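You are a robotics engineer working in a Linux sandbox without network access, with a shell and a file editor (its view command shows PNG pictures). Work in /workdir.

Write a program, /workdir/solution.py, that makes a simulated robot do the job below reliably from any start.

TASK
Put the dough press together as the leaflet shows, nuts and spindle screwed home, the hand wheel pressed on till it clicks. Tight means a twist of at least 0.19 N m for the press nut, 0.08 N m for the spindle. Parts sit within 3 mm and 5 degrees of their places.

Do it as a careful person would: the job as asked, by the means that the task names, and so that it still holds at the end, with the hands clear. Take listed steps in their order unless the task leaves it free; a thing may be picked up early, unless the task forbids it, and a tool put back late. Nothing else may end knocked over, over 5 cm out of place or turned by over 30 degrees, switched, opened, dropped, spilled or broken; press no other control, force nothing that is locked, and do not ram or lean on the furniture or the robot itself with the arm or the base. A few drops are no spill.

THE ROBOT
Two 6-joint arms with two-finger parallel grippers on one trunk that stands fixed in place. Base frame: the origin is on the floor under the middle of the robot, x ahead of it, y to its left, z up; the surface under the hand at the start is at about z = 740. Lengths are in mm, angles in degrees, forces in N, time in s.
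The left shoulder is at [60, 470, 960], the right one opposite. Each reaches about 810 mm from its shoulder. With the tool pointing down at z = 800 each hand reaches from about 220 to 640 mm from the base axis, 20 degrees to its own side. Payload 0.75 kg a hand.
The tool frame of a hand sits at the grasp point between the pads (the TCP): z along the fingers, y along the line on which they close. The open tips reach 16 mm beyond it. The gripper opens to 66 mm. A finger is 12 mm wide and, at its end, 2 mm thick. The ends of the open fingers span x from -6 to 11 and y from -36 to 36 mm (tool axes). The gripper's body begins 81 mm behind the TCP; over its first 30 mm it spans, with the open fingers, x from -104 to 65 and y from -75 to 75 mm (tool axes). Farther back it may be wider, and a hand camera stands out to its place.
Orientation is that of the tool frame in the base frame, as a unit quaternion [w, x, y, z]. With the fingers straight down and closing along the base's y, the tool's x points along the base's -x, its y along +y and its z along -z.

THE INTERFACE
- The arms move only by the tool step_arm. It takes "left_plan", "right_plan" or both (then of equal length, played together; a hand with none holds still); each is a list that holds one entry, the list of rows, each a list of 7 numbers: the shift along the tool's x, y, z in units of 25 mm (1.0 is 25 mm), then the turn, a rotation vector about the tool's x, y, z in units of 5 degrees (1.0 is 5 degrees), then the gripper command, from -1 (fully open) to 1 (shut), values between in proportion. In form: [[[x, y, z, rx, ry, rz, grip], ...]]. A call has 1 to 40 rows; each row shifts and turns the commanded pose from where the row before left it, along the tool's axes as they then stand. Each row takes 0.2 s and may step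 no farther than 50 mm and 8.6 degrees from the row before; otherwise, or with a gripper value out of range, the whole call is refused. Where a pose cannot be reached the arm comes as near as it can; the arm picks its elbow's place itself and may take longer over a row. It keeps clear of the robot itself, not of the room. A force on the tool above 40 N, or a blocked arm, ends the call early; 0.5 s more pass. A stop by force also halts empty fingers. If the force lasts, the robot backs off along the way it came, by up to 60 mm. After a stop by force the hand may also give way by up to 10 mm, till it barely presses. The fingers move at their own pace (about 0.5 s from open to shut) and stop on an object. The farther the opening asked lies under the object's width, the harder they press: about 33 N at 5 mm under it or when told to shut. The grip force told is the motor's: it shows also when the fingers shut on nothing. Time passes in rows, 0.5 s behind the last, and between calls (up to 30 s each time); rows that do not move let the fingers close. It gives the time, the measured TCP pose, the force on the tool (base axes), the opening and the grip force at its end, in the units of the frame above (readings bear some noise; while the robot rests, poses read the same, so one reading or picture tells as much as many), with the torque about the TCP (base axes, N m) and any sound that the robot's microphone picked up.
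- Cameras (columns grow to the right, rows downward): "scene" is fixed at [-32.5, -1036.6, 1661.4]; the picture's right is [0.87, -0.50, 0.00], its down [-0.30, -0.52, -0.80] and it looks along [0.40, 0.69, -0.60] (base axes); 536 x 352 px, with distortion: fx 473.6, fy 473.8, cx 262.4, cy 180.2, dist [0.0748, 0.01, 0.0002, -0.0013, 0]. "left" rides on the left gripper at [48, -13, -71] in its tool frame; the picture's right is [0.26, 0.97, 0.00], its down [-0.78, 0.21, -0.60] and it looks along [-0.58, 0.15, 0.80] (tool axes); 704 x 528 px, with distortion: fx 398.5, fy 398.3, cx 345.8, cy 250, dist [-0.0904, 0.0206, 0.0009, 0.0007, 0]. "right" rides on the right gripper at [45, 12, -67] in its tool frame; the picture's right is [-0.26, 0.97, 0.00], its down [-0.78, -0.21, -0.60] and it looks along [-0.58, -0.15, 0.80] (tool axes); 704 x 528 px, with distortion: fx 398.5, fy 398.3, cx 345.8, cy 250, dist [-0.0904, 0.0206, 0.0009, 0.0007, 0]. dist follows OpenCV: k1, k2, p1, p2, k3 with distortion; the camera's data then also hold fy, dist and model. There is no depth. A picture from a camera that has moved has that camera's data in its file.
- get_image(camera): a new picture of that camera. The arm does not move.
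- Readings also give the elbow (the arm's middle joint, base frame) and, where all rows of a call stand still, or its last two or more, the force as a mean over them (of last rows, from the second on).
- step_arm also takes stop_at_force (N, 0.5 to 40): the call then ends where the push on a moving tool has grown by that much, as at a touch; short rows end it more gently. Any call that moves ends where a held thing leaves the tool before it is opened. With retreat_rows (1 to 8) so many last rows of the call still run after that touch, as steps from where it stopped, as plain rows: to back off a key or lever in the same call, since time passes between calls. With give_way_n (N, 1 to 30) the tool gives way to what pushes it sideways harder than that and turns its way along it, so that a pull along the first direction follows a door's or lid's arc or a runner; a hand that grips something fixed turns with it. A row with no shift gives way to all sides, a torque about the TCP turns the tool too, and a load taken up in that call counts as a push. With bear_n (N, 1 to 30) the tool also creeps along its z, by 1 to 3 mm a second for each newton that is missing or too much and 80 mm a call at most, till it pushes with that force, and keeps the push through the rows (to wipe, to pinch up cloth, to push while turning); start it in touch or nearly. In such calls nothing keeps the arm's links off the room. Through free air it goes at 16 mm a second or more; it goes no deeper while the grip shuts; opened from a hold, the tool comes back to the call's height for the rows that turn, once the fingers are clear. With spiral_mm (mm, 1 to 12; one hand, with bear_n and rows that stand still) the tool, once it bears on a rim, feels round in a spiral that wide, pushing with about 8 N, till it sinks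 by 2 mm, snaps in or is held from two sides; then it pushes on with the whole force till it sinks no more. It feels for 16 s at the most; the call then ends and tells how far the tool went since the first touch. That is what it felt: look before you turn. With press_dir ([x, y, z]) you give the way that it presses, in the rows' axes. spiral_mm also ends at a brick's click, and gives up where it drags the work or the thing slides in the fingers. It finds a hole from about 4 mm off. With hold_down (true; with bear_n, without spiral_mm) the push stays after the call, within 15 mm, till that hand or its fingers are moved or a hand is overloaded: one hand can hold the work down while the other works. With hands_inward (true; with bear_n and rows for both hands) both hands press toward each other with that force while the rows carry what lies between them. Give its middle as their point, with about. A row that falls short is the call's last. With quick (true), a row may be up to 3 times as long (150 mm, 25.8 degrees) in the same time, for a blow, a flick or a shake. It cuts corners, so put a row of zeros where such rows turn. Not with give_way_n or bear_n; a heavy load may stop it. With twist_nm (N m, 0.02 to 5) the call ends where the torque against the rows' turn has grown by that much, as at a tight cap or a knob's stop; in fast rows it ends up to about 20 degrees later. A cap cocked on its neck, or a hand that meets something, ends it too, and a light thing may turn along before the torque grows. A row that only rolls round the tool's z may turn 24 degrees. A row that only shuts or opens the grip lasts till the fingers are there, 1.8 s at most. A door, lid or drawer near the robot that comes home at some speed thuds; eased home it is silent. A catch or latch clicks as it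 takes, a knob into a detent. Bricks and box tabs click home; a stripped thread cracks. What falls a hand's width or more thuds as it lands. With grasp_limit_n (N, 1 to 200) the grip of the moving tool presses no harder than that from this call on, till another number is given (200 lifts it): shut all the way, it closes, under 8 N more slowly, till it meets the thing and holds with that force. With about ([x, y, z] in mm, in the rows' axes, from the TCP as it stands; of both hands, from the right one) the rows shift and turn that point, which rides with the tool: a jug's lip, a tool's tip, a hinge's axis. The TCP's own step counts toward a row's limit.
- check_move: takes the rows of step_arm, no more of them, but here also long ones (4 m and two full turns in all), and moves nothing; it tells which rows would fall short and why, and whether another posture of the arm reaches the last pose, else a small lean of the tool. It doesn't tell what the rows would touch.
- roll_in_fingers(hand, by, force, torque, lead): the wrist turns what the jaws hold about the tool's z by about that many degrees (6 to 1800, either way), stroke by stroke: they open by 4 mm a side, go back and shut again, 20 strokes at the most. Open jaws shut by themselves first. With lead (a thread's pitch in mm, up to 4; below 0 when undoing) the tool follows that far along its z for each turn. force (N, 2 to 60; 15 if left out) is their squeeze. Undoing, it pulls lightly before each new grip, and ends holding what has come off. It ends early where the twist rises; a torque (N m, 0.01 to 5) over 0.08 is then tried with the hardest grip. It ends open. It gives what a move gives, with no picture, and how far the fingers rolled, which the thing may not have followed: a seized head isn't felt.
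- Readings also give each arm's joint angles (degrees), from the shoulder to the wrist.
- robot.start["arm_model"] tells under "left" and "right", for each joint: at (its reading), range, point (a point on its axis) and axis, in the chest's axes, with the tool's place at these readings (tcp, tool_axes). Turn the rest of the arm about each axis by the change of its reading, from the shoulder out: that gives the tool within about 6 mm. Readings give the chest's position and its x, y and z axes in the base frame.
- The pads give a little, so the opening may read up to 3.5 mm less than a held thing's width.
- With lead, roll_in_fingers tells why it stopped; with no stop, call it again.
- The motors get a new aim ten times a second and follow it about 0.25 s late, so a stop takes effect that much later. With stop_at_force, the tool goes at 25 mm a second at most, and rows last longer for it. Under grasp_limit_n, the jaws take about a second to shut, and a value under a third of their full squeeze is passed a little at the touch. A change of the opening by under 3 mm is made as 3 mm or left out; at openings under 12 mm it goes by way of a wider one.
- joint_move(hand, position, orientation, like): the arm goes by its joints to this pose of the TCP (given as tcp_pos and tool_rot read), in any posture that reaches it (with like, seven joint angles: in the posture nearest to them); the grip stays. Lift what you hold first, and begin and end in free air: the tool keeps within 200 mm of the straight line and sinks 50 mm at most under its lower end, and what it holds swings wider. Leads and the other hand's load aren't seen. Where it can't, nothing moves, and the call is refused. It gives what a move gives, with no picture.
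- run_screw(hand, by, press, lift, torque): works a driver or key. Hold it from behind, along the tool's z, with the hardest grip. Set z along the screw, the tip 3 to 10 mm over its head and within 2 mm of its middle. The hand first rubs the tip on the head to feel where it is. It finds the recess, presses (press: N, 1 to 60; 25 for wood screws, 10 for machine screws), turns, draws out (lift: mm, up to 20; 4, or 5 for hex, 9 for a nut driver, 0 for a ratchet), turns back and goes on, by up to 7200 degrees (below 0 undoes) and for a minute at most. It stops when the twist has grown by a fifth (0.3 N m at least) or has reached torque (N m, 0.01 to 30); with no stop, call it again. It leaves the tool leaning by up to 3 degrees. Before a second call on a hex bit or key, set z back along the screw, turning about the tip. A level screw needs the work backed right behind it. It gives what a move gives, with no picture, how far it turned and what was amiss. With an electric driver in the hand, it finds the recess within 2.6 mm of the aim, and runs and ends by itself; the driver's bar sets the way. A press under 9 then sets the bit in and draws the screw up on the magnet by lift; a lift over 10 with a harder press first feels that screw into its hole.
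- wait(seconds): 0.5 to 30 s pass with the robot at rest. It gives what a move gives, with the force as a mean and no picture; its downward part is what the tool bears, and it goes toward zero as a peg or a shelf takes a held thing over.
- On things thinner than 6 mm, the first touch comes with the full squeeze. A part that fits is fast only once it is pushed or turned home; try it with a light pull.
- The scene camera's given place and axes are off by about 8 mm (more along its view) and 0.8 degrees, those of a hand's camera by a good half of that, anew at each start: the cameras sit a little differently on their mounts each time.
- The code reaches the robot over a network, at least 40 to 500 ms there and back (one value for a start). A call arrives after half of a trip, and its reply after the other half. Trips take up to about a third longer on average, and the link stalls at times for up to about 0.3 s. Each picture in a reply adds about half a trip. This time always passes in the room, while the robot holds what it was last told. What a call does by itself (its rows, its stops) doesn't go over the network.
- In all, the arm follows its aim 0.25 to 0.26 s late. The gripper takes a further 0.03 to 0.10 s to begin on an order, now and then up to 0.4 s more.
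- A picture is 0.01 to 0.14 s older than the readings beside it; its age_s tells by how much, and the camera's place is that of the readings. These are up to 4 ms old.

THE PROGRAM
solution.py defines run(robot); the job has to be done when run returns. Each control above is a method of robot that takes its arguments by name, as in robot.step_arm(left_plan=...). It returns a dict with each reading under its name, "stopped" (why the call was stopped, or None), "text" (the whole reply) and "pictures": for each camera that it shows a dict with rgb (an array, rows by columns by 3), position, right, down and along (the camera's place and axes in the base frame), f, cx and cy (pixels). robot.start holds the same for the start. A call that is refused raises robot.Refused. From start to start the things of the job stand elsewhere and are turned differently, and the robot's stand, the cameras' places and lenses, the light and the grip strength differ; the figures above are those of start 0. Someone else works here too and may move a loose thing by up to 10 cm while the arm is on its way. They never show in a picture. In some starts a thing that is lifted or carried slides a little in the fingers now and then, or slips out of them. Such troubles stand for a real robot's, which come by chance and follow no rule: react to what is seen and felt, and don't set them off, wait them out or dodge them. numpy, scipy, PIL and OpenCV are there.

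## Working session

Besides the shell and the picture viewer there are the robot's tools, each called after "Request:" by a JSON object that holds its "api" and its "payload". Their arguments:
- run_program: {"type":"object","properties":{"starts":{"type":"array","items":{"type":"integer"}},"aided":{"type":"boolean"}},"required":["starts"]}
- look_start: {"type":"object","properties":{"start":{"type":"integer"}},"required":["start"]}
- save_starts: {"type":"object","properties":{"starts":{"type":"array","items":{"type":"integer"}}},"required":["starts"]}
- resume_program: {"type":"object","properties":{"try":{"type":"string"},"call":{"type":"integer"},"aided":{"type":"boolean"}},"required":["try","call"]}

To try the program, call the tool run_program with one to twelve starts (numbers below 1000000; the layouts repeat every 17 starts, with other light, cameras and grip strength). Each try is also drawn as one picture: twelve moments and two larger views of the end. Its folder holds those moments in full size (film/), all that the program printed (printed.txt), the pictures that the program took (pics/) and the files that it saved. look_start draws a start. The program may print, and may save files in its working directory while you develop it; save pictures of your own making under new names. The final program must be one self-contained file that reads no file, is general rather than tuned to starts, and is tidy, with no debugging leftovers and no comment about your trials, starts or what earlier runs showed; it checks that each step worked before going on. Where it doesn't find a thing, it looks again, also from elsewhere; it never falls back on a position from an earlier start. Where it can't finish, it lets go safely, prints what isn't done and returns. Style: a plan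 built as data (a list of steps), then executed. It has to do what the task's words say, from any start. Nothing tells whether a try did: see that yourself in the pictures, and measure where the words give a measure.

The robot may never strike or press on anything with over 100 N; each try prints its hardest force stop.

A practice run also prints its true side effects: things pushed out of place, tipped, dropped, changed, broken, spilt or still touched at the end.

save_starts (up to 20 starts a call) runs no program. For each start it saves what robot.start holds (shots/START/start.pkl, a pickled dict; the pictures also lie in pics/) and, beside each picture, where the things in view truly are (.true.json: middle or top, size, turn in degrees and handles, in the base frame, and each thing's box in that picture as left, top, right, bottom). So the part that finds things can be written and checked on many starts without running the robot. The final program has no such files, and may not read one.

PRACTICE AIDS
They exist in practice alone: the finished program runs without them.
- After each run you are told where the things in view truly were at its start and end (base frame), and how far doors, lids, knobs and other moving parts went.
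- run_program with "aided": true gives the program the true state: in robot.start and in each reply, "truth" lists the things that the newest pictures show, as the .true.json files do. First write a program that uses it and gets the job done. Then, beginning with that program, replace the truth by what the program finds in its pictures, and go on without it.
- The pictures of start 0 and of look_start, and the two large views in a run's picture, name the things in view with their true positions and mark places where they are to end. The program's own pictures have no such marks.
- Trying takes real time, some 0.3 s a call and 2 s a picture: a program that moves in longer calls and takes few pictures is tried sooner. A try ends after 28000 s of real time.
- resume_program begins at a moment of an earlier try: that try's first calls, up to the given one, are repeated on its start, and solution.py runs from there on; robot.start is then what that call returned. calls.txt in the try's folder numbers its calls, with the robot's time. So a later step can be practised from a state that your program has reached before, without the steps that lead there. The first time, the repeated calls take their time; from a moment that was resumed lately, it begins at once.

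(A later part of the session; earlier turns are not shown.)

```bash
cd /workdir; cat src/50_gauge.py; cat dev/show.sh; sed -n 1,60p src/20_shapes.py | head -5; grep -n "^[A-Z_, ]* = " src/20_shapes.py
```

```text
# ---------------------------------------------------------------- what the readings are off by

JOINT_DOUBT, MOUNT_DOUBT = (1, 0.45, 0.45, 3, 1.5, 3), (4, 4, 8, 0.5, 0.5, 0.5)
CAMERA_NOISE = spread([0.7] * 3, [0.2] * 3)


def on_table(x, y, yaw):
    return frame(Rz(yaw), np.stack([x, y, 0 * x + TABLE], -1))


class Gauge:
    """A Kalman filter over both arms' errors and the stand's place (x, y, yaw)."""

    def __init__(self, arms):
        self.state = np.zeros(27)
        self.doubt = spread(JOINT_DOUBT, MOUNT_DOUBT, JOINT_DOUBT, MOUNT_DOUBT, [30] * 3)
        self.share = {arm: slice(12 * k, 12 * k + 12) for k, arm in enumerate(arms)}
        for arm in arms:
            arm.error = self.state[self.share[arm]]

    @property
    def stand(self):
        return on_table(*self.state[24:])

    def move_stand(self, place, sigma):
        self.state[24:] = place
        self.doubt[24:], self.doubt[:, 24:] = 0, 0
        self.doubt[24:, 24:] = spread(sigma, sigma, sigma / 2)

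    def slope(self, predict, state):
        T = predict(state)
        return T, np.stack([between(T, predict(state + step)) for step in 0.01 * np.eye(len(state))], 1) / 0.01

    def expect(self, predict, noise):
        T, H = self.slope(predict, self.state)
        return T, H @ self.doubt @ H.T + noise

    def learn(self, predict, noise, match):
        noise, state = noise + 4 * np.linalg.inv(match.information + 1e-4 * np.eye(6)), self.state
        for _ in range(3):
            T, H = self.slope(predict, state)
            gain = self.doubt @ H.T @ np.linalg.inv(H @ self.doubt @ H.T + noise)
            state = self.state + gain @ (between(T, match.pose) + H @ (state - self.state))
        self.state[:] = state
        self.doubt -= gain @ H @ self.doubt

    def see_fingers(self, arm, views):
        """Learns how the camera sits from pictures of the empty fingers, given with their openings."""
        def predict(state):
            return inv(arm.told_mount @ nudge(state[self.share[arm]][6:]))

        T, noise = predict(self.state), spread([0.08] * 3, [0.03] * 3)
        poses = frame(p=grid(np.arange(-15, 16, 1.5), np.arange(-15, 16, 1.5), np.arange(-27, 28, 3))) @ T
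        T = poses[np.argmax(sum(view.scan(finger_outline(gap), T, poses, 5) for view, gap in views))]
        quality = []
        for view, gap in views:
            prior, doubt = self.expect(predict, noise)
            match = view.fit(finger_outline(gap), T, doubt, prior=prior)
            quality.append(match.quality)
            if match.quality > 0.4:
                self.learn(predict, noise, match)
                T = match.pose
        log('fingers', arm.hand, np.array(quality), arm.error[6:])  #dbg
        return np.median(quality) > 0.5

    def stand_model(self, view):
        def predict(state):
            return inv(view.arm.camera(view, state[self.share[view.arm]])) @ on_table(*state[24:])

        into = carry(predict(self.state))
        return predict, into @ CAMERA_NOISE @ into.T

    def loosen(self, sigma):
        """Allows for the stand having been shifted by about sigma."""
        self.doubt[24:, 24:] += spread(sigma, sigma, sigma / 2)

    def see_stand(self, view, shape, others):
        """The stand's pose in the view, if it shows about where it is thought to be."""
        (predict, noise), kept = self.stand_model(view), self.doubt.copy()
        for sigma, least in ((0, 45), (4, 80), (12, 120)):
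            self.loosen(sigma)
            T, doubt = self.expect(predict, noise)
            match = view.locate(shape, T, doubt, [(other, T @ pose) for other, pose in others])
            log('  stand', view.arm.hand, sigma, match.quality, match.seen, between(T, match.pose))  #dbg
            if match.quality > 0.53 and match.seen > least:
                self.learn(predict, noise, match)
                return match
        self.doubt = kept
        return None

    def find_stand(self, view, shape, others, middle, reach):
        """Searches the view for the stand within reach of middle."""
        back, kept = inv(view.arm.camera(view)), (self.state.copy(), self.doubt.copy())
        spots = middle + grid(*[np.arange(-reach, reach + 1, 11.0)] * 2)
        places = np.vstack([np.c_[spots, np.full(len(spots), yaw)] for yaw in range(0, 360, 12)])
        score = np.concatenate([view.scan(shape, back @ on_table(*middle, some[0, 2]), back @ on_table(*some.T), 5, most=60)
                                for some in np.split(places, 30)])
        found = []
        for _ in range(5):
            place = places[score.argmax()]
            score[(norm(places[:, :2] - place[:2], axis=1) < 25) & (abs(wrap(places[:, 2] - place[2])) < 25)] = -1
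            self.move_stand(place, 30)
            T, doubt = self.expect(*self.stand_model(view))
            hiding = [(other, T @ pose) for other, pose in others]
            start = view.locate(shape, T, spread([6] * 3, [3] * 3), hiding).pose
            found.append((view.locate(shape, T, doubt, [(other, start @ pose) for other, pose in others], start), place))
        log('  search', [(round(m.quality, 2), round(m.seen), p.round().tolist()) for m, p in found])  #dbg
        match, place = max(found, key=lambda one: one[0].quality)
        if match.quality < 0.56 or match.seen < 120:
            self.state[:], self.doubt = kept
            return False
        self.move_stand(place, 100)
        self.learn(*self.stand_model(view), match)
        return True
#!/bin/bash
# show.sh RUN FROMSTEP TOSTEP [exclude regex]
f=$(ls -d /workdir/runs/$1*| head -1)/log.txt
awk -v a=$2 -v b=$3 '/^=== STEP/{s=$3} s>=a && s<=b' $f | grep -v -E "^    send [^']*$|snap|route|regain${4:+|$4}" | sed 's/np.float64//g' | sed -E 's/([0-9]\.[0-9]{2})[0-9]+/\1/g; s/  +/ /g' | cut -c1-${W:-300}


# ---------------------------------------------------------------- shapes

class Tube:
59:            P = np.c_[r * np.cos(a), r * np.sin(a), 0 * a + z]
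132:        P = np.random.default_rng(0).uniform(-1, 1, (30000, 3)) * (np.ptp(self.rim, axis=0) / 2 + 6) + (0, 0, self.height / 2)
145:        T = frame(Rz(yaw) @ Ry(tilt)) @ shift(z=-self.height / 2)
155:        D = eye - P
163:PLATE, POST_X, POST_Y, POST_TOP, STUD_TOP, RING_Y = 11.8, 50.1, 30.5, 142.3, 166.0, -41.8
164:RING_FLOOR, RING_TOP, CRADLE_TOP = 14.0, 17.6, 58.8
165:LEDGE, DIE_BODY, DIE_TOP, YOKE_BAR, YOKE_TOP = 54.8, 11.0, 16.0, 11.5, 19.7
166:SPINDLE_FOOT, COLLAR_FOOT, COLLAR_TOP, SPINDLE_TOP = 135.7, 30.0, 42.0, 54.0
185:RIMS = [Box((-140, s * 121, 4), (140, s * 125, 14), 'T', (0,), 8, 14) for s in (-1, 1)]
187:TRAY = Shape(188, 14, Box((-140, -125, 0), (140, 125, 4), 'B', step=8, trim=14), *RIMS, finish='blue', period=180)
188:TRAY_RIM = Shape(188, 14, *RIMS)
196:STAND, YOKED_STAND = Shape(110, STUD_TOP, *stand_solids()), Shape(110, STUD_TOP, *stand_solids(), *yoke_solids(POST_Y, POST_TOP))
197:NOODLE_DIE, RIBBON_DIE = die_shape('gold'), die_shape('black')
198:BARREL = Shape(25.5, 58, Tube(25.5, 0, 58, 'TBStb', 21.7), rests=(0, 90))
199:PISTON = Shape(21.5, 64, Tube(21.5, 0, 10, 'TBS'), Tube(8, 10, 62.7, 'S'), Tube(7, 62.7, 64, 'T', count=24),
201:YOKE = Shape(64, YOKE_TOP, *yoke_solids(), *[Tube(3.5, YOKE_BAR - 0.1, YOKE_BAR, 'T', at=(s * POST_X, 0), count=12) for s in (-1, 1)],
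203:NUT = Shape(13, 15, Tube(12.7, 5, 15, 'TBSt', 3.25, count=32), Tube(7, 0, 5, 'B', count=16), finish='gold', rests=(0, 90))
204:SPINDLE = Shape(11, SPINDLE_TOP, Tube(11, COLLAR_FOOT, COLLAR_TOP, 'TBS', count=32), Tube(5.8, 0, COLLAR_FOOT, 'BS', count=16),
206:WHEEL = Shape(26, 16, Star(22.2, 26.2, 0, 13), Tube(15, 13, 13.1, 'T', count=32), Tube(12, 13, 16, 'T', count=32),
208:SOCKET = Shape(13, 20, Tube(12, 0, 20, 'TBSt', 6.6, count=32))
211:FINGER = np.array([(15.5, -1.1, 8.6, 0, 2), (0, -6.5, 11.6, 0, 8.5), (-20, -13.5, 15.8, 2, 17), (-40, -21, 22, 4, 24),
213:FULL_OPENING = 66.0
```

```bash
cd /workdir; grep -n -E "STEP|TROUBLE|stroke|tighten|watch|centre" runs/019_start43/log.txt | sed -n '/STEP 10/,$p' | cut -c1-190 | head -120
```

```text
927:=== STEP 10 screw the second nut home t 884.5 cpu 64.12 calls 456
958:TROUBLE the second nut slipped out of the fingers
1014:  stroke 7.45 True twist 0.02 rolled 160.0 lag [ 0.04  2.11  0.14 -0.06  0.36 -0.58] 24.7 
1018:  watch second nut (0.5964494766457392, np.float64(0.835233546015042), np.float64(1.4023768281071447), 73.440753388932) [-0.34 -0.66 -9.69 -0.13 -0.06  0.  ] z 151.56 tcp [-50.26  30.85
1019:  snap s083_watch
1021:   centre [-0.65  0.02 -5.06]
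1023:   centre [-0.53 -1.32 -5.1 ]
1028:  stroke -2.25 True twist -0.03 rolled 160.0 lag [-0.01  1.55  0.33  0.05 -0.15 -0.27] 24.7 
1032:  watch second nut (0.6122006338446375, np.float64(0.9271513043027936), np.float64(1.5036252683855615), 70.00862068600716) [-0.19  0.06 -1.47 -0.27 -0.48  0.  ] z 150.08 tcp [-50.63  31
1033:  snap s084_watch
1035:   centre [-0.9   0.49 -4.16]
1037:   centre [-1.17 -0.89 -4.15]
1041:  stroke -3.72 True twist -0.0 rolled 160.0 lag [ 0.01  1.36  0.03 -0.04  0.02 -0.32] 24.3 
1045:  watch second nut (0.5308088356675869, np.float64(0.9202131791548296), np.float64(1.3852617441901862), 67.66124854431028) [-0.56  0.31 -0.07 -0.78  0.12 -0.  ] z 150.01 tcp [-50.8   32
1046:  snap s085_watch
1048:   centre [-0.21  1.09 -0.57]
1049:   centre [-0.21  1.09 -0.57]
1052:  stroke -3.79 True twist 0.03 rolled 160.0 lag [-0.05  1.28  0.18  0.03  0.17 -0.4 ] 24.7 
1056:  watch second nut (0.5710346027296553, np.float64(0.9288853732022372), np.float64(1.4204449757623503), 66.28823416149733) [ 1.04  0.03 -0.41 -0.37  0.07  0.  ] z 149.6 tcp [-49.72  32.
1057:  snap s086_watch
1059:   centre [-0.56  1.61 -1.45]
1061:   centre [-0.63  0.61 -2.6 ]
1065:  stroke -4.2 True twist 0.05 rolled 160.0 lag [-0.17  1.01  0.04 -0.09  0.14 -0.32] 24.7 
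1069:  watch second nut (0.46912975340843177, np.float64(0.9373855590820312), np.float64(1.328469075622973), 67.43516561332747) [-0.69 -0.32 -0.53 -1.54  0.29 -0.  ] z 149.07 tcp [-49.13  32
1070:  snap s087_watch
1072:   centre [ 1.22 -0.08 -1.31]
1074:   centre [ 1.43 -1.29 -1.51]
1079:  stroke -4.74 True twist 0.02 rolled 160.0 lag [-0.05  0.81  0.11  0.03  0.34 -0.13] 24.3 
1083:  watch second nut (0.5502086821000088, np.float64(0.9396943757028291), np.float64(1.4336872532466964), 65.67811931325684) [ 0.7  -0.21  0.27 -0.42  1.43  0.  ] z 149.34 tcp [-49.75  31
1084:  snap s088_watch
1086:   centre [-0.91  0.64 -1.29]
1087:   centre [-0.91  0.64 -1.29]
1090:  stroke -4.46 True twist 0.06 rolled 160.0 lag [-0.06  0.84  0.23  0.01  0.08 -0.3 ] 24.7 
1094:  watch second nut (0.6070220528019078, np.float64(0.9457703792687618), np.float64(1.4975477983818142), 66.37181371731958) [ 0.49 -0.36  0.07  0.11  0.    0.  ] z 149.41 tcp [-50.4   31
1095:  snap s089_watch
1097:   centre [-1.36  0.61 -0.59]
1099:   centre [-1.03 -0.15 -0.67]
1102:  stroke -4.39 True twist -0.02 rolled 160.0 lag [-0.04  0.9   0.13  0.01  0.13 -0.18] 24.3 
1106:  watch second nut (0.6270382055634945, np.float64(0.9249362367572207), np.float64(1.4777103308018553), 67.99468278145216) [ 0.74  0.18  0.39 -0.56  0.43  0.  ] z 149.79 tcp [-48.68  31
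1107:  snap s090_watch
1109:   centre [-0.3  -0.42 -0.28]
1110:   centre [-0.3  -0.42 -0.28]
1113:  stroke -4.01 True twist 0.06 rolled 160.0 lag [-0.07  0.93  0.15 -0.13 -0.   -0.34] 24.3 
1117:  watch second nut (0.5807691191743048, np.float64(0.9242424242424242), np.float64(1.4259866805094268), 72.1899489745469) [ 0.22  0.25  0.21 -0.9   1.24  0.  ] z 150.0 tcp [-49.27  32.5
1118:  snap s091_watch
1120:   centre [0.13 0.4  0.35]
1121:   centre [0.13 0.4  0.35]
1124:  stroke -3.8 True twist 0.03 rolled 160.0 lag [-0.03  0.9   0.06 -0.1   0.22 -0.3 ] 24.7 
1128:  watch second nut (0.5857382825312445, np.float64(0.9291661580403646), np.float64(1.442161728775129), 66.97988687931914) [ 0.9  -0.01 -0.07 -0.43 -0.05  0.  ] z 149.93 tcp [-49.46  31.
1129:  snap s092_watch
1131:   centre [-0.76  0.53  0.14]
1132:   centre [-0.76  0.53  0.14]
1135:  stroke -3.87 True twist 0.04 rolled 160.0 lag [-0.08  0.99 -0.14 -0.07  0.44 -0.19] 24.3 
1139:  watch second nut (0.561560384301363, np.float64(0.9261969942035098), np.float64(1.3913565704716826), 69.92056012248743) [ 0.53  0.1   0.05 -0.88  1.35  0.  ] z 149.99 tcp [-47.12  32.
1140:  snap s093_watch
1142:   centre [ 1.57 -0.77 -0.01]
1144:   centre [ 1.28 -1.12 -0.14]
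1149:  stroke -3.81 True twist 0.06 rolled 160.0 lag [ 0.    0.87  0.07  0.17  0.4  -0.33] 24.3 
1153:  watch second nut (0.5644125815371117, np.float64(0.9225412426572858), np.float64(1.4304378928803596), 74.12524098434133) [ 0.31  0.25 -0.17 -0.36  0.4   0.  ] z 149.81 tcp [-50.57  32
1154:  snap s094_watch
1156:   centre [-0.96  1.21  0.42]
1158:   centre [-1.06  0.   -0.21]
1161:  stroke -3.99 True twist 0.04 rolled 160.0 lag [ 0.1   0.8   0.09 -0.04  0.14 -0.07] 24.7 
1165:  watch second nut (0.5895595135981844, np.float64(0.9254654971036044), np.float64(1.4412976794020762), 71.65852334221567) [ 0.55  0.08 -0.   -0.23  0.22  0.  ] z 149.81 tcp [-49.48  32
1166:  snap s095_watch
1168:   centre [-0.36  0.56 -0.22]
1169:   centre [-0.36  0.56 -0.22]
1172:  stroke -3.99 True twist 0.05 rolled 160.0 lag [-0.01  0.87  0.05  0.01  0.23 -0.45] 24.3 
1176:  watch second nut (0.5252885120683071, np.float64(0.9260051611698035), np.float64(1.3866727064670408), 73.95139018529231) [ 0.33  0.2   0.19 -0.41  0.78  0.  ] z 150.0 tcp [-50.04  32.
1177:  snap s096_watch
1179:   centre [-0.79  0.56 -0.64]
1180:   centre [-0.79  0.56 -0.64]
1183:  stroke -3.8 True twist 0.07 rolled 160.0 lag [ 0.03  0.83  0.12 -0.11  0.23 -0.38] 24.7 
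1187:  watch second nut (0.5475934102467946, np.float64(0.9485020493016099), np.float64(1.426914980498722), 70.5679958898063) [ 0.47 -0.11 -0.33 -0.21  0.09 -0.  ] z 149.67 tcp [-49.38  31.9
1188:  snap s097_watch
1190:   centre [-0.24  0.4  -0.12]
1191:   centre [-0.24  0.4  -0.12]
1194:  stroke -4.13 True twist 0.04 rolled 160.0 lag [ 0.01  0.99 -0.11  0.01  0.28 -0.42] 25.1 
1198:  watch second nut (0.5149487177132636, np.float64(0.9361667633056641), np.float64(1.390386125347101), 74.00041609047602) [ 0.07  0.32  0.33 -1.4   0.48 -0.  ] z 150.0 tcp [-50.37  31.7
1199:  snap s098_watch
1201:   centre [-1.11  0.18  0.28]
1202:   centre [-1.11  0.18  0.28]
1205:  stroke -3.8 True twist -0.01 rolled 160.0 lag [ 0.08  0.91  0.06 -0.    0.17 -0.19] 24.3 
1209:  watch second nut (0.5957265092627709, np.float64(0.9137054212165602), np.float64(1.4291010887073132), 67.79107514787951) [ 0.61  0.6   0.02 -0.54  0.23  0.  ] z 150.02 tcp [-50.17  32
1210:  snap s099_watch
1212:   centre [-1.12  0.75  0.72]
1214:   centre [-0.84 -0.15  0.51]
1217:  stroke -3.78 True twist 0.03 rolled 160.0 lag [ 0.03  0.98  0.1  -0.14 -0.01 -0.27] 24.3 
1221:  watch second nut (0.5606534007940299, np.float64(0.9327132485129617), np.float64(1.3931418465961984), 68.40759976797887) [ 0.58  0.47  0.18 -0.51  0.51  0.  ] z 150.2 tcp [-47.37  31.
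1222:  snap s100_watch
1224:   centre [ 0.64 -1.71 -0.52]
1226:   centre [ 0.04 -1.6  -0.6 ]
1231:  stroke -3.6 True twist -0.01 rolled 160.0 lag [ 0.09  0.98 -0.15 -0.04  0.2  -0.35] 24.7 
1235:  watch second nut (0.5616261078169077, np.float64(0.9272806572191643), np.float64(1.3988413654675995), 69.00277133582486) [ 0.44  0.46 -0.15 -0.58  1.1   0.  ] z 150.05 tcp [-50.1   31
1236:  snap s101_watch
1238:   centre [-1.16  0.3   1.08]
1239:   centre [-1.16  0.3   1.08]
1242:  stroke -3.75 True twist 0.01 rolled 160.0 lag [ 0.09  0.77  0.24  0.18 -0.51 -0.41] 24.3 
1246:  watch second nut (0.5873663977033917, np.float64(0.9308936379172585), np.float64(1.4547702036156194), 67.3576671212887) [ 0.87  0.22 -0.28 -0.01  0.57  0.  ] z 149.77 tcp [-49.55  30.
1247:  snap s102_watch
1249:   centre [-1.65 -0.68 -0.08]
1251:   centre [-1.26 -1.12 -0.1 ]
1255:  stroke -4.03 True twist 0.1 rolled 160.0 lag [ 0.09  0.83 -0.2   0.01 -0.79 -0.62] 22.0 
1259:  watch second nut (0.5582984247892008, np.float64(0.9545454545454546), np.float64(1.450588776830272), 71.66572605710626) [ 0.21 -0.04  0.03 -0.28  0.26 -0.  ] z 149.8 tcp [-48.1   30.3
1260:  snap s103_watch
1262:   centre [ 0.08 -1.91  0.18]
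1264:   centre [ 0.48 -2.96  0.39]
1269:  stroke -4.0 True twist -0.01 rolled 160.0 lag [ 0.11  0.84 -0.12  0.12 -0.44 -0.68] 24.3 
1273:  watch second nut (0.5453158788935503, np.float64(0.9276162927800958), np.float64(1.396744631170537), 71.52653008133063) [ 0.31  0.27  0.17 -0.81  0.68  0.  ] z 149.97 tcp [-48.62  32.
1274:  snap s104_watch
1276:   centre [ 0.45 -0.33 -0.33]
1277:   centre [ 0.45 -0.33 -0.33]
1280:  stroke -3.83 True twist 0.06 rolled 160.0 lag [-0.04  0.96  0.02 -0.03  0.06 -0.54] 24.3 
1284:  watch second nut (0.6045224294292403, np.float64(0.9442538059119022), np.float64(1.4786953589907397), 66.47076743050242) [ 0.73 -0.43 -0.39 -0.23  0.27  0.  ] z 149.58 tcp [-49.    31
1285:  snap s105_watch
1287:   centre [-0.16  0.17 -0.47]
1288:   centre [-0.16  0.17 -0.47]
1291:  stroke -4.22 True twist 0.04 rolled 160.0 lag [-0.01  1.06 -0.13 -0.08  0.37 -0.75] 24.7 
1295:  watch second nut (0.5687742376341558, np.float64(0.9327715093439276), np.float64(1.4304653390160904), 68.27068871143535) [ 0.46  0.56 -0.05 -1.47  0.78 -0.  ] z 149.53 tcp [-48.69  32
1296:  snap s106_watch
```

```bash
cd /workdir; sed -n '927,1013p' runs/019_start43/log.txt | grep -v "^    send [^']*$" | cut -c1-230; ls runs/019_start43/ | grep -E "s0(7[5-9]|8[0-5])"
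```

```text
=== STEP 10 screw the second nut home t 884.5 cpu 64.12 calls 456
 fetch second nut 18.41 ('right', 25.4, np.float64(0.0), array([ 27.,  34., 102.,   0.,  44.,  27.]))
  route left [ 320.  430. 1020.] cost 0.0 room 30.0 1 1
    regain [ 0.1   1.31  0.57  0.19 -0.12 -0.06] 
  route right [ 436.97 -275.57  813.82] cost 0.8 room 30.0 1 5
  loose second nut (0.7224627559594963, np.float64(0.909161293343322), np.float64(1.6316240493028182), 65.92449159843603) [-1.05  0.02  1.08  0.01 -0.   -0.  ]
  snap s074_second_nut
  loose second nut (0.7500621560347742, np.float64(0.9019614441754067), np.float64(1.652023600210181), 71.79118834635172) [-0.12  0.12  0.55 -0.03  0.03  0.  ]
  snap s075_second_nut
   creep 9.75 [-0.84  0.04 -6.45]
   creep 3 [-0.72 -0.01 -8.31]
   creep 0.5 [ 0.53  0.56 -4.61]
   creep 0.5 [1.25 1.06 0.15]
   creep 0.5 [1.56 1.25 1.25]
   creep 0.5 [0.96 0.76 1.75]
  closed second nut 23.9 32.6 [ 1.28 -0.04  1.26  0.06  0.29  0.19]
  held second nut 0.8 56.03 [-0.16 -0.16  0.32  0.14  0.77 -0.03]
  snap s076_held
  best turn 9.32 270
  route right [390.5  -50.06 954.92] cost 1.6 room 24.49 9 1
    send 16 913.4 lag [-22.3  -14.54  43.17   0.23 -26.09  29.43] ['stopped in row 6 (right hand): the held thing left the tool; the commanded pose is now the measured one']
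TROUBLE the second nut slipped out of the fingers
  route right [ 370.64 -271.94  928.65] cost 0.0 room 30.0 1 1
    regain [ 0.01  0.88  0.59 -0.1   0.    0.  ] 
  find second nut [([472.0, -254.0, 740.0], 0.65, 0.9, 1.56, 47.04)]
 fetch second nut 18.71 ('right', 25.4, np.float64(0.0), array([28., 40., 90., -0., 50., -2.]))
  route right [ 473.71 -253.01  813.25] cost 0.8 room 30.0 1 5
  loose second nut (0.7005799580730258, np.float64(0.9300449319081764), np.float64(1.6306248899812021), 65.49722036802869) [ 0.52  0.31 -3.62  0.02  0.05  0.01]
  snap s077_second_nut
  loose second nut (0.6457459614534428, np.float64(0.9232521579690176), np.float64(1.5689981194224605), 71.61959972137657) [ 0.21  0.22  0.82 -0.02 -0.01  0.  ]
  snap s078_second_nut
   creep 9.75 [ 0.1   0.15 -6.92]
   creep 3 [-0.29 -0.19 -8.71]
   creep 0.5 [ 0.46  0.28 -3.81]
   creep 0.5 [ 0.58  0.27 -1.  ]
  closed second nut 24.7 33.0 [ 0.79 -0.2  -1.11 -0.11  0.    0.11]
  held second nut 0.6 61.87 [-0.03 -0.17  0.4  -0.17  0.15 -0.01]
  snap s079_held
  best turn 9.33 240
  route right [390.95 -49.62 957.22] cost 1.6 room 23.84 9 1
  held second nut 0.58 63.76 [-0.21 -0.24 -0.02 -0.74  0.91 -0.  ]
  stand right 0 0.64 317.22 [ 1.44  0.35 -0.67  0.15 -0.2  -0.11]
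  snap s080_aim
  truth [('ribbon die', [1.2, -42.2, 22.0]), ('noodle die', [-1.0, 29.1, 63.0]), ('press barrel', [-1.0, 29.1, 95.0]), ('piston', [0.3, 28.8, 103.0]), ('yoke', [-1.0, 29.1, 152.0]), ('press nut', [49.7, 29.9, 161.0]), ('press nut'
  held second nut 0.59 62.75 [-0.09 -0.11  0.08 -0.33  0.31  0.  ]
  stand right 0 0.69 306.07 [ 1.18  0.13 -0.    0.02 -0.23 -0.06]
  snap s081_aim
  truth [('ribbon die', [1.2, -42.2, 22.0]), ('noodle die', [-1.0, 29.1, 63.0]), ('press barrel', [-1.0, 29.1, 95.0]), ('piston', [0.3, 28.8, 103.0]), ('yoke', [-1.0, 29.1, 152.0]), ('press nut', [49.7, 29.9, 161.0]), ('press nut'
   creep 7 [ 0.72 -1.26 -4.67]
   creep 4 [ 0.57 -1.37 -5.  ]
   creep 2.5 [ 0.98 -0.86 -2.7 ]
   creep 2.5 [ 1.21 -0.9  -0.99]
   creep 2.5 [0.14 0.3  0.01]
  sunk 12.2 [-0.03  0.09  7.47 -0.4   0.35  0.46] [11.5, 14.7, 0.6]
  held second nut 0.57 60.76 [-0.09 -0.06  0.1  -0.18  0.07  0.01]
  stand right 0 0.68 290.0 [ 1.18  0.21  0.31  0.02 -0.28 -0.08]
  snap s082_aim
  truth [('ribbon die', [1.2, -42.2, 22.0]), ('noodle die', [-1.0, 29.1, 63.0]), ('press barrel', [-1.0, 29.1, 95.0]), ('piston', [0.3, 28.8, 103.0]), ('yoke', [-1.0, 29.1, 152.0]), ('press nut', [49.7, 29.9, 161.0]), ('press nut'
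  entered True [-0.54  0.03  7.19 -0.56  0.47  0.58]
s075_second_nut.jpg
s076_held.jpg
s077_second_nut.jpg
s078_second_nut.jpg
s079_held.jpg
s080_aim.jpg
s081_aim.jpg
s082_aim.jpg
s083_watch.jpg
s084_watch.jpg
s085_watch.jpg
```

```bash
cd /workdir; cat src/20_shapes.py | sed -n '118,233p'; cat dev/sheet.py
```

```text
class Shape:
    """Solids in one frame whose origin is the middle of the thing's foot."""

    def __init__(self, radius, height, *solids, finish=None, period=0, rests=(0,)):
        """period: the turn after which it looks the same (0 if round); rests: the tilts at which it can lie."""
        self.radius, self.height, self.solids = radius, height, solids
        self.finish, self.period, self.rests = finish, period, rests
        self.lines = [line for solid in solids for line in solid.lines()]
        self.rim = np.vstack([line[0] for line in self.lines])

    @cached_property
    def cloud(self):
        P = np.random.default_rng(0).uniform(-1, 1, (30000, 3)) * (np.ptp(self.rim, axis=0) / 2 + 6) + (0, 0, self.height / 2)
        return P, self.distance(P)

    @cached_property
    def core(self):
        return self.cloud[0][self.cloud[1] < -0.7][:70]

    @cached_property
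    def shell(self):
        return self.cloud[0][abs(self.cloud[1] - 3) < 0.8][:300]

    def resting(self, tilt, yaw, spots, floor):
        """Its pose when it lies on the floor with its middle over each of the spots."""
        T = frame(Rz(yaw) @ Ry(tilt)) @ shift(z=-self.height / 2)
        spots = np.asarray(spots, float)
        return frame(p=np.concatenate([spots, 0 * spots[..., :1] + floor - apply(T, self.rim)[:, 2].min()], -1)) @ T

    def outline(self, eye):
        """Points on the edges that may show from the eye, and the stretch of edge that each stands for."""
        lines = self.lines + [line for solid in self.solids for line in solid.sides(eye)]
        return np.vstack([line[0] for line in lines]), np.vstack([line[1] for line in lines])

    def hides(self, P, eye, grow):
        D = eye - P
        D[abs(D) < 1e-6] = 1e-6
        return sum(solid.crossed(P, D, grow) for solid in self.solids) > 1e-5

    def distance(self, P):
        return np.min([solid.distance(P) for solid in self.solids], 0)


PLATE, POST_X, POST_Y, POST_TOP, STUD_TOP, RING_Y = 11.8, 50.1, 30.5, 142.3, 166.0, -41.8
RING_FLOOR, RING_TOP, CRADLE_TOP = 14.0, 17.6, 58.8
LEDGE, DIE_BODY, DIE_TOP, YOKE_BAR, YOKE_TOP = 54.8, 11.0, 16.0, 11.5, 19.7
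SPINDLE_FOOT, COLLAR_FOOT, COLLAR_TOP, SPINDLE_TOP = 135.7, 30.0, 42.0, 54.0


def stand_solids():
    solids = [Box((-75, -80, 0), (75, 80, PLATE), 'TB', step=6, trim=9),
              Tube(31.1, RING_FLOOR, RING_TOP, 'Ttb', 26.6, (0, RING_Y)), Tube(31.1, PLATE, RING_FLOOR, 'B', at=(0, RING_Y)),
              Tube(33.2, LEDGE, CRADLE_TOP, 'Ttb', 26.55, (0, POST_Y)), Tube(33.2, 48.9, LEDGE, 'Btb', 19.8, (0, POST_Y))]
    for s in (-1, 1):
        solids += [Tube(7, PLATE, POST_TOP, 'TSB', at=(s * POST_X, POST_Y), count=16),
                   Tube(2.9, POST_TOP, STUD_TOP, 'TS', at=(s * POST_X, POST_Y), count=8),
                   Box((s * 32, POST_Y - 7.4, 48.9), (s * POST_X, POST_Y + 7.4, LEDGE), 'TB', (0,), 3, 2.7)]
    return solids


def yoke_solids(y=0, z=0):
    return [Box((-63, y - 13, z), (63, y + 13, z + YOKE_BAR), 'TBS', step=3),
            Tube(12, z + YOKE_BAR, z + YOKE_TOP, 'TBt', 6.4, (0, y), 32)]


RIMS = [Box((-140, s * 121, 4), (140, s * 125, 14), 'T', (0,), 8, 14) for s in (-1, 1)]
RIMS += [Box((s * 136, -125, 4), (s * 140, 125, 14), 'T', (1,), 8, 14) for s in (-1, 1)]
TRAY = Shape(188, 14, Box((-140, -125, 0), (140, 125, 4), 'B', step=8, trim=14), *RIMS, finish='blue', period=180)
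TRAY_RIM = Shape(188, 14, *RIMS)


def die_shape(finish):
    return Shape(26, DIE_TOP, Tube(26, 0, DIE_BODY, 'TBS'), Tube(21.6, DIE_BODY, 14.5, 'TB'), Tube(20, 14.5, DIE_TOP, 'T'),
                 finish=finish, rests=(0, 180))


STAND, YOKED_STAND = Shape(110, STUD_TOP, *stand_solids()), Shape(110, STUD_TOP, *stand_solids(), *yoke_solids(POST_Y, POST_TOP))
NOODLE_DIE, RIBBON_DIE = die_shape('gold'), die_shape('black')
BARREL = Shape(25.5, 58, Tube(25.5, 0, 58, 'TBStb', 21.7), rests=(0, 90))
PISTON = Shape(21.5, 64, Tube(21.5, 0, 10, 'TBS'), Tube(8, 10, 62.7, 'S'), Tube(7, 62.7, 64, 'T', count=24),
               finish='white', rests=(0, 104))
YOKE = Shape(64, YOKE_TOP, *yoke_solids(), *[Tube(3.5, YOKE_BAR - 0.1, YOKE_BAR, 'T', at=(s * POST_X, 0), count=12) for s in (-1, 1)],
             finish='red', period=180)
NUT = Shape(13, 15, Tube(12.7, 5, 15, 'TBSt', 3.25, count=32), Tube(7, 0, 5, 'B', count=16), finish='gold', rests=(0, 90))
SPINDLE = Shape(11, SPINDLE_TOP, Tube(11, COLLAR_FOOT, COLLAR_TOP, 'TBS', count=32), Tube(5.8, 0, COLLAR_FOOT, 'BS', count=16),
                Tube(5, COLLAR_TOP, 53, 'S'), Tube(4.2, 53, SPINDLE_TOP, 'T', count=16), finish='steel', rests=(80, 0))
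WHEEL = Shape(26, 16, Star(22.2, 26.2, 0, 13), Tube(15, 13, 13.1, 'T', count=32), Tube(12, 13, 16, 'T', count=32),
              finish='black', period=45, rests=(0, 180))
SOCKET = Shape(13, 20, Tube(12, 0, 20, 'TBSt', 6.6, count=32))

# A finger's sections, in the tool's frame: z, x from and to, y from and to (beyond the opening).
FINGER = np.array([(15.5, -1.1, 8.6, 0, 2), (0, -6.5, 11.6, 0, 8.5), (-20, -13.5, 15.8, 2, 17), (-40, -21, 22, 4, 24),
                   (-55, -26, 26, 5, 26), (-70, -20, 20, 5, 26)])
FULL_OPENING = 66.0


def finger_outline(opening):
    """The fingers' edges that the hand's camera sees against the room."""
    edges = [((8.61, 0, 14.4), (-1.11, 0, 14.4)), ((8.61, 1.92, 14.4), (14.57, 14.7, -15)), ((-1.11, 0, 14.4), (-16.68, 4.27, -30))]
    return Shape(50, 15, Wire([[(x, side * (opening / 2 + y), z) for x, y, z in edge] for edge in edges for side in (-1, 1)]))


def hand_balls(hand, opening):
    """Balls (x, y, z, radius) in the tool's frame that stand for the fingers, the gripper and the wrist."""
    balls = []
    for z in (15, 11, 5, -3, -14, -28, -44, -60):
        x0, x1, y0, y1 = (np.interp(-z, -FINGER[:, 0], FINGER[:, k]) for k in range(1, 5))
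        r = (y1 - y0) / 2
        for x in np.linspace(x0 + 0.6 * r, x1 - 0.6 * r, 3):
            balls += [(x, side * (opening / 2 + y0 + r), z, r) for side in (-1, 1)]
    balls += [(-2, y, -88, 21) for y in np.linspace(-60, 60, 7)]
    camera = -13 * SIDE[hand]
    return np.array(balls + [(52, camera, -80, 17), (32, camera / 2, -87, 11), (-16, 0, -100, 28), (-58, 0, -125, 25),
                             (-91, 0, -117, 30), (0, 0, -125, 36), (0, 0, -160, 40), (0, 0, -200, 40)])
import sys,cv2,numpy as np,glob,os
# usage: sheet.py out cols scale rot files...
out,cols,sc,rot=sys.argv[1],int(sys.argv[2]),float(sys.argv[3]),int(sys.argv[4])
ims=[]
for f in sys.argv[5:]:
    im=cv2.imread(f)
    if rot: im=im[::-1,::-1]
    im=cv2.resize(im,(int(704*sc),int(528*sc)),interpolation=cv2.INTER_AREA if sc<1 else cv2.INTER_CUBIC).copy()
    cv2.putText(im,os.path.basename(f)[:-4],(5,20),0,0.6,(0,255,255),2); ims.append(im)
while len(ims)%cols: ims.append(np.zeros_like(ims[0]))
cv2.imwrite(out,np.vstack([np.hstack(ims[i:i+cols]) for i in range(0,len(ims),cols)]),[cv2.IMWRITE_JPEG_QUALITY,92])
```

```bash
cd /workdir; R=runs/019_start43; python dev/sheet.py /tmp/a.jpg 2 1.0 0 $R/s075_second_nut.jpg $R/s078_second_nut.jpg $R/s079_held.jpg $R/s084_watch.jpg; ls runs/019_start4*/s*leaflet.jpg
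```

```text
runs/019_start40/s001_leaflet.jpg
runs/019_start41/s001_leaflet.jpg
runs/019_start42/s001_leaflet.jpg
runs/019_start43/s001_leaflet.jpg
runs/019_start44/s001_leaflet.jpg
runs/019_start45/s001_leaflet.jpg
runs/019_start46/s001_leaflet.jpg
runs/019_start47/s001_leaflet.jpg
runs/019_start48/s001_leaflet.jpg
runs/019_start49/s001_leaflet.jpg
```

View /tmp/a.jpg

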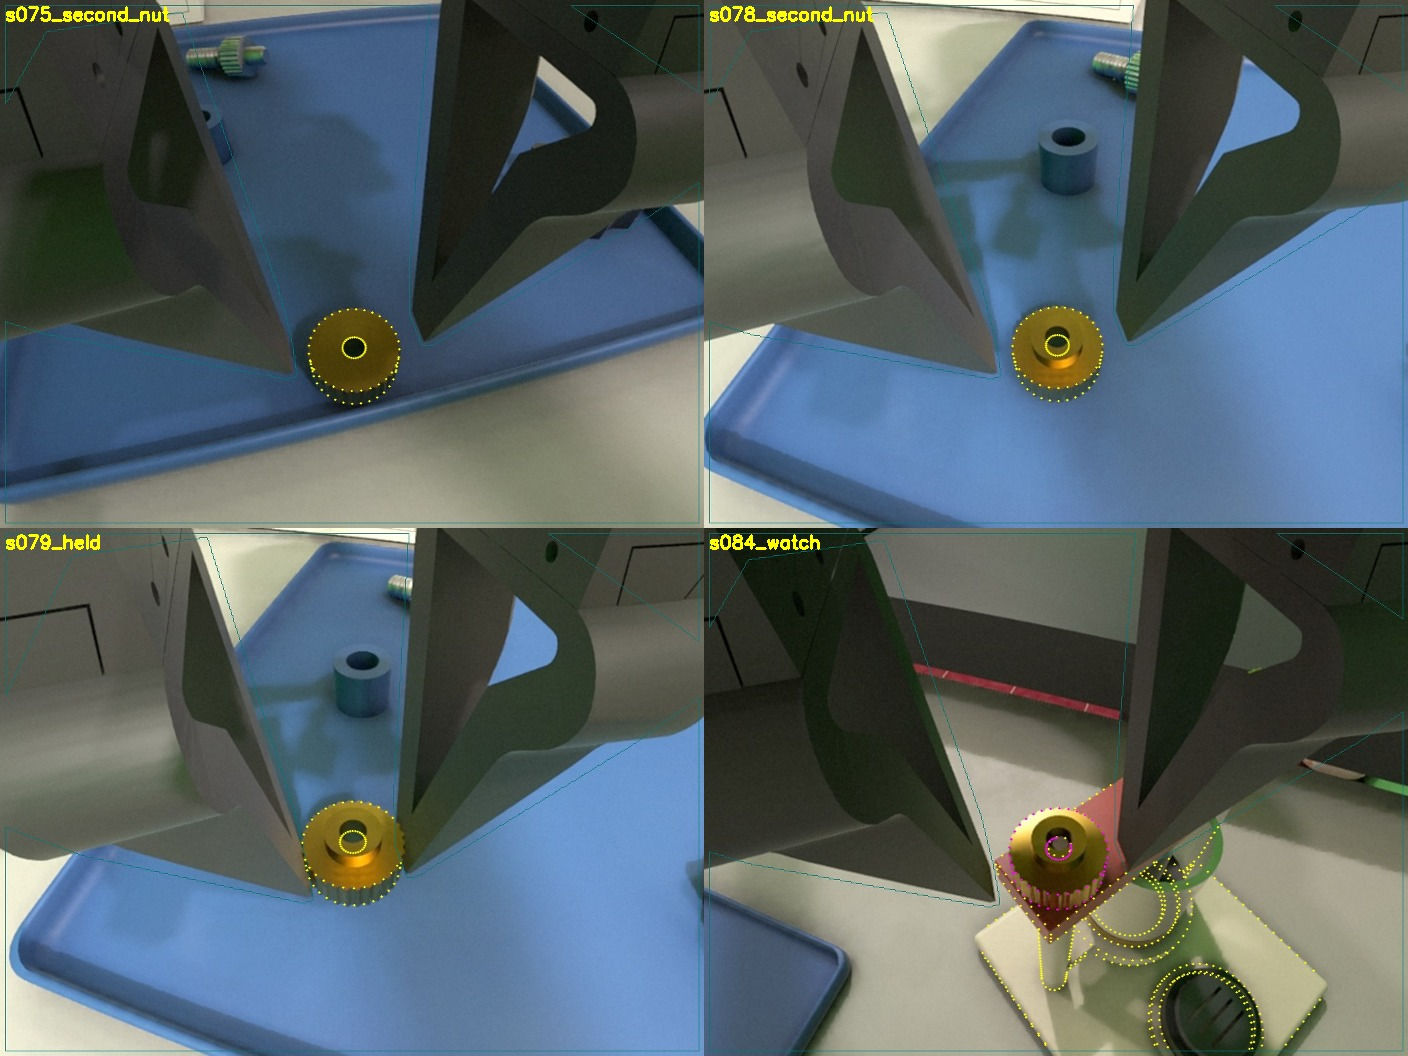

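```bash
cd /workdir; W=200 dev/show.sh 019_start44 11 11 "truth|creep" | head -70; grep -B3 -A12 "is not at its place" runs/019_start44/log.txt | grep -v "^    send [^']*$" | cut -c1-220 | head -30
```

```text
=== STEP 11 screw the spindle home t 1210.3 cpu 82.0 calls 610
 fetch spindle 6.51 ('right', 22, (65.0), array([ 2., 51., 70., 16., 43., -89.]))
 loose spindle (0.54, (0.81), (1.03), 80.07) [ -2.27 -13.46 -14.58 -12.74 -0.01 2.24]
 fetch spindle 6.26 ('right', 22, (70.0), array([ 4., 52., 67., 12., 47., -96.]))
 loose spindle (0.41, (0.72), (0.88), 95.42) [ 1.2 -0.25 0.14 -0.73 0.03 0.13]
 loose spindle (0.38, (0.85), (0.94), 97.74) [-0.59 -1.86 -0.8 -2.1 -0.01 0.36]
 find spindle [([686.0, -503.0, 748.0], 0.35, 0.89, 1.11, 49.36), ([664.0, -395.0, 748.0], 0.39, 0.76, 0.95, 58.36), ([661.0, -354.0, 748.0], 0.48, 0.72, 0.9, 57.54)]
 fetch spindle 6.04 ('right', 22, (70.0), array([ 5., 54., 62., 10., 48., -89.]))
 loose spindle (0.25, (0.68), (0.71), 76.29) [ 2.24 6.32 10.96 10.64 0.02 -1.88]
 find spindle [([634.0, -511.0, 748.0], 0.37, 0.91, 1.07, 60.83), ([666.0, -384.0, 748.0], 0.43, 0.87, 1.04, 63.05), ([696.0, -484.0, 748.0], 0.29, 0.87, 1.02, 48.3)]
 fetch spindle 8.21 ('right', 22, (65.0), array([ 2., 52., 68., 15., 43., -85.]))
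 loose spindle (0.48, (0.86), (1.03), 83.27) [ -2.6 -23.89 -13.89 -16. -0.02 2.81]
 fetch spindle 6.06 ('right', 22, (70.0), array([ 4., 52., 67., 12., 47., -96.]))
 loose spindle (0.44, (0.73), (0.94), 92.19) [ 2.24 -4.9 -0.03 -7.62 0.01 1.34]
 loose spindle (0.32, (0.83), (0.81), 94.95) [ 0.47 2.16 -2.26 5.42 0.02 -0.93]
 find spindle [([686.0, -503.0, 748.0], 0.31, 0.89, 1.07, 40.56), ([664.0, -394.0, 748.0], 0.38, 0.78, 0.98, 58.01), ([664.0, -423.0, 747.0], 0.36, 0.76, 0.85, 65.69)]
 find spindle [([638.0, -415.0, 742.0], 0.38, 0.76, 0.88, 66.78), ([639.0, -492.0, 742.0], 0.32, 0.64, 0.79, 51.78), ([639.0, -388.0, 743.0], 0.38, 0.71, 0.76, 68.94)]
 find spindle [([696.0, -494.0, 748.0], 0.44, 0.93, 0.99, 42.7), ([667.0, -464.0, 748.0], 0.43, 0.86, 0.87, 47.43), ([677.0, -490.0, 747.0], 0.27, 0.89, 0.82, 27.56)]
 fetch spindle 9.39 ('right', 22, (54.99), array([ -6., 50., 72., 16., 36., -34.]))
 loose spindle (0.16, (0.74), (0.73), 82.03) [ -9.7 -13.32 -27.37 -6.04 -0.05 1.06]
 find spindle [([629.0, -612.0, 749.0], 0.3, 0.81, 1.02, 51.84), ([654.0, -431.0, 748.0], 0.49, 0.87, 0.96, 68.14), ([687.0, -652.0, 749.0], 0.23, 0.83, 0.89, 35.73)]
 fetch spindle 5.49 ('right', 22, (54.99), array([ 16., 56., 63., -33., 55., 117.]))
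 loose spindle (0.27, (0.64), (0.78), 72.0) [ 2.37 -12.67 8.55 3.06 0.01 -0.54]
 find spindle [([663.0, -458.0, 747.0], 0.46, 0.83, 0.95, 61.63), ([682.0, -491.0, 748.0], 0.28, 0.81, 0.9, 47.85), ([668.0, -312.0, 748.0], 0.15, 0.91, 0.73, 24.48)]
 fetch spindle 8.4 ('right', 22, (70.0), array([ 7., 53., 66., -11., 47., 91.]))
 loose spindle (0.32, (0.67), (0.74), 93.53) [-0.66 -2.24 -3.59 3.56 -0.06 -0.63]
TROUBLE the spindle cannot be taken up
 find spindle [([674.0, -387.0, 747.0], 0.34, 0.88, 0.99, 52.07), ([666.0, -531.0, 747.0], 0.21, 0.62, 0.69, 31.18), ([667.0, -343.0, 748.0], 0.13, 0.9, 0.68, 23.54)]
 find spindle [([643.0, -504.0, 742.0], 0.24, 0.77, 0.92, 31.56), ([641.0, -418.0, 741.0], 0.37, 0.71, 0.81, 69.08), ([642.0, -610.0, 741.0], 0.19, 0.67, 0.72, 66.95)]
 find spindle [([676.0, -490.0, 747.0], 0.35, 0.83, 0.9, 45.82), ([611.0, -527.0, 749.0], 0.33, 0.88, 0.88, 35.21), ([669.0, -643.0, 748.0], 0.27, 0.59, 0.69, 22.85)]
 find spindle [([505.0, -436.0, 743.0], 0.37, 0.91, 0.77, 63.46), ([640.0, -498.0, 741.0], 0.25, 0.75, 0.75, 50.61), ([640.0, -389.0, 743.0], 0.33, 0.83, 0.65, 57.84)]
 find spindle [([497.0, -658.0, 747.0], 0.39, 0.92, 1.1, 47.87), ([427.0, -635.0, 747.0], 0.32, 0.85, 0.94, 52.28), ([490.0, -609.0, 749.0], 0.35, 0.88, 0.9, 47.89)]
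 find spindle [([677.0, -106.0, 746.0], 0.26, 0.94, 0.82, 38.28), ([678.0, -86.0, 746.0], 0.24, 0.95, 0.82, 32.87), ([474.0, -222.0, 742.0], 0.23, 0.74, 0.76, 46.6)]
 fetch spindle -100.0 None
 aside spindle 1 14.29 right 22 45.0 [ 417.41 -284. 749.6 ] 0.0
 loose spindle (0.17, (0.37), (0.50), 25.0) [ -3.77 -17.77 -1.45 0.03 -0. 0.01]
 find spindle [([544.0, -673.0, 749.0], 0.38, 0.8, 0.88, 81.47), ([555.0, -703.0, 748.0], 0.32, 0.86, 0.81, 74.14), ([624.0, -606.0, 748.0], 0.27, 0.53, 0.73, 34.46)]
 find spindle [([638.0, -401.0, 743.0], 0.33, 0.89, 0.86, 77.18), ([642.0, -503.0, 742.0], 0.19, 0.68, 0.74, 70.07), ([557.0, -666.0, 743.0], 0.39, 0.78, 0.73, 77.82)]
 find spindle [([684.0, -497.0, 749.0], 0.3, 0.86, 0.97, 56.96), ([670.0, -659.0, 748.0], 0.27, 0.8, 0.9, 44.27), ([698.0, -637.0, 748.0], 0.25, 0.82, 0.9, 46.31)]
 find spindle [([645.0, -611.0, 741.0], 0.19, 0.75, 0.8, 47.63), ([641.0, -502.0, 743.0], 0.23, 0.7, 0.74, 56.13), ([491.0, -560.0, 742.0], 0.33, 0.76, 0.72, 57.6)]
 find spindle [([497.0, -658.0, 747.0], 0.44, 0.91, 1.15, 47.68), ([490.0, -608.0, 749.0], 0.33, 0.89, 0.89, 47.84), ([527.0, -661.0, 743.0], 0.3, 0.8, 0.84, 47.5)]
 fetch spindle 12.88 ('right', 22, (70.0), array([-21., 32., 106., -4., 32., 17.]))
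 loose spindle (0.30, (0.83), (0.99), 85.86) [ -1.62 -26.56 -2.24 -25.49 -0.06 4.48]
 find spindle [([513.0, -637.0, 748.0], 0.35, 0.84, 0.93, 66.82), ([531.0, -578.0, 749.0], 0.25, 0.88, 0.87, 36.11), ([431.0, -593.0, 748.0], 0.4, 0.77, 0.83, 74.61)]
 fetch spindle 11.2 ('right', 22, (70.0), array([-14., 38., 95., -5., 57., 158.]))
 loose spindle (0.22, (0.79), (0.85), 83.78) [ 3.58 1.58 17.37 1.66 -0.01 -0.29]
 find spindle [([512.0, -639.0, 748.0], 0.5, 0.86, 1.04, 60.76), ([528.0, -648.0, 748.0], 0.3, 0.89, 0.95, 57.4), ([479.0, -571.0, 747.0], 0.36, 0.95, 0.87, 62.51)]
 fetch spindle 13.0 ('right', 22, (70.0), array([-21., 32., 105., 1., 32., -6.]))
 loose spindle (0.28, (0.85), (0.97), 99.09) [ -0.01 -3.91 -2.5 -10.1 -0. 1.77]
 find spindle [([477.0, -570.0, 748.0], 0.46, 0.84, 0.96, 27.32), ([456.0, -632.0, 747.0], 0.37, 0.63, 0.82, 75.02), ([378.0, -588.0, 748.0], 0.24, 0.85, 0.8, 64.9)]
 fetch spindle 8.96 ('right', 22, (70.0), array([ -16., 44., 81., 3., 64., -168.]))
 loose spindle (0.23, (0.95), (0.85), 84.18) [ 4.85 -1.15 16.52 -2.04 0.01 0.36]
 find spindle [([482.0, -624.0, 749.0], 0.46, 0.87, 1.04, 38.5), ([434.0, -631.0, 748.0], 0.42, 0.86, 0.89, 61.06), ([456.0, -596.0, 747.0], 0.23, 0.86, 0.78, 77.24)]
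 fetch spindle 9.16 ('right', 22, (70.0), array([ -22., 47., 75., 3., 68., -167.]))
 loose spindle (0.18, (0.76), (0.76), 99.88) [ 0.5 8.33 6.84 3.12 0.03 -0.55]
 find spindle [([487.0, -586.0, 747.0], 0.35, 0.84, 0.81, 44.99), ([445.0, -592.0, 747.0], 0.34, 0.8, 0.8, 40.52), ([552.0, -623.0, 747.0], 0.18, 0.8, 0.7, 48.5)]
 find spindle [([446.0, -677.0, 742.0], 0.37, 0.87, 0.96, 71.03), ([470.0, -627.0, 742.0], 0.3, 0.87, 0.86, 69.86), ([472.0, -579.0, 742.0], 0.3, 0.71, 0.76, 70.86)]
 find spindle [([432.0, -629.0, 748.0], 0.37, 0.87, 0.99, 57.14), ([515.0, -606.0, 748.0], 0.34, 0.92, 0.96, 35.3), ([534.0, -679.0, 747.0], 0.41, 0.82, 0.96, 54.12)]
 fetch spindle 12.48 ('right', 22, (70.0), array([-18., 40., 91., -10., 43., 51.]))
 loose spindle (0.33, (0.84), (1.01), 59.74) [ 5.76 6.5 30.09 -10.19 0.02 1.79]
 find spindle [([444.0, -628.0, 748.0], 0.39, 0.82, 0.97, 70.68), ([567.0, -597.0, 747.0], 0.27, 0.92, 0.97, 45.1), ([489.0, -587.0, 748.0], 0.28, 0.93, 0.88, 68.62)]
 find spindle [([446.0, -676.0, 742.0], 0.35, 0.91, 1.02, 73.24), ([523.0, -596.0, 742.0], 0.2, 0.92, 0.93, 47.12), ([474.0, -580.0, 742.0], 0.28, 0.68, 0.73, 66.3)]
 find spindle [([541.0, -637.0, 748.0], 0.48, 0.85, 1.08, 48.61), ([463.0, -642.0, 748.0], 0.37, 0.76, 0.92, 59.51), ([460.0, -592.0, 748.0], 0.31, 0.89, 0.83, 63.83)]
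 fetch spindle 11.07 ('right', 22, (70.0), array([ -24., 57., 55., 6., 76., -144.]))
 loose spindle (0.21, (0.92), (0.75), 94.54) [-0.1 32.61 1.76 13.63 0. -2.4 ]
TROUBLE the spindle cannot be taken up
 find spindle [([493.0, -633.0, 748.0], 0.48, 0.83, 1.02, 56.05), ([456.0, -582.0, 748.0], 0.3, 0.89, 0.96, 46.31), ([550.0, -597.0, 747.0], 0.23, 0.92, 0.87, 77.17)]
 fetch spindle 13.0 ('right', 22, (70.0), array([-21., 30., 110., 2., 30., -8.]))
 loose spindle (0.31, (0.83), (0.98), 98.92) [ -3.62 -3.41 -17. -10.57 0.01 1.86]
 find spindle [([516.0, -567.0, 748.0], 0.3, 0.72, 0.89, 36.73), ([547.0, -617.0, 747.0], 0.25, 0.83, 0.83, 43.08), ([556.0, -473.0, 747.0], 0.23, 0.54, 0.74, 29.77)]
  watch ribbon die (0.7763434177233589, np.float64(0.9545471403333876), np.float64(1.6987170357433108), 169.4250785433272) [ -0.06   0.85  -0.26  -0.26  -0.27 -11.29] z 13.74 tcp [  55.08 -102.37  158.11]
  snap s028_watch
  truth [('ribbon die', [-0.9, -42.9, 22.0]), ('noodle die', [-0.7, 30.4, 63.0])] believed held None stand [308.0, -18.0, 823.0] -154.0
TROUBLE the ribbon die is not at its place
 fetch ribbon die 12.72 ('left', 52, np.float64(0.0), array([ 63.,  45.,  77.,  -0.,  58., -13.]))
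  route left [294.87  16.18 827.82] cost 0.4 room 30.0 1 3
  loose ribbon die (0.841223827472036, np.float64(0.9173665503933005), np.float64(1.7166905236274204), 171.9384421702597) [0.58 0.65 1.27 0.17 0.12 0.81]
  snap s029_ribbon_die
  loose ribbon die (0.8543803835593636, np.float64(0.9201089519343965), np.float64(1.7234888463647995), 174.6805482138796) [-0.08  0.04 -0.03  0.11  0.14 -0.09]
  snap s030_ribbon_die
   creep 10.32 [-0.77 -2.23 -6.95]
   creep 3 [ 0.54 -2.46 -7.21]
```

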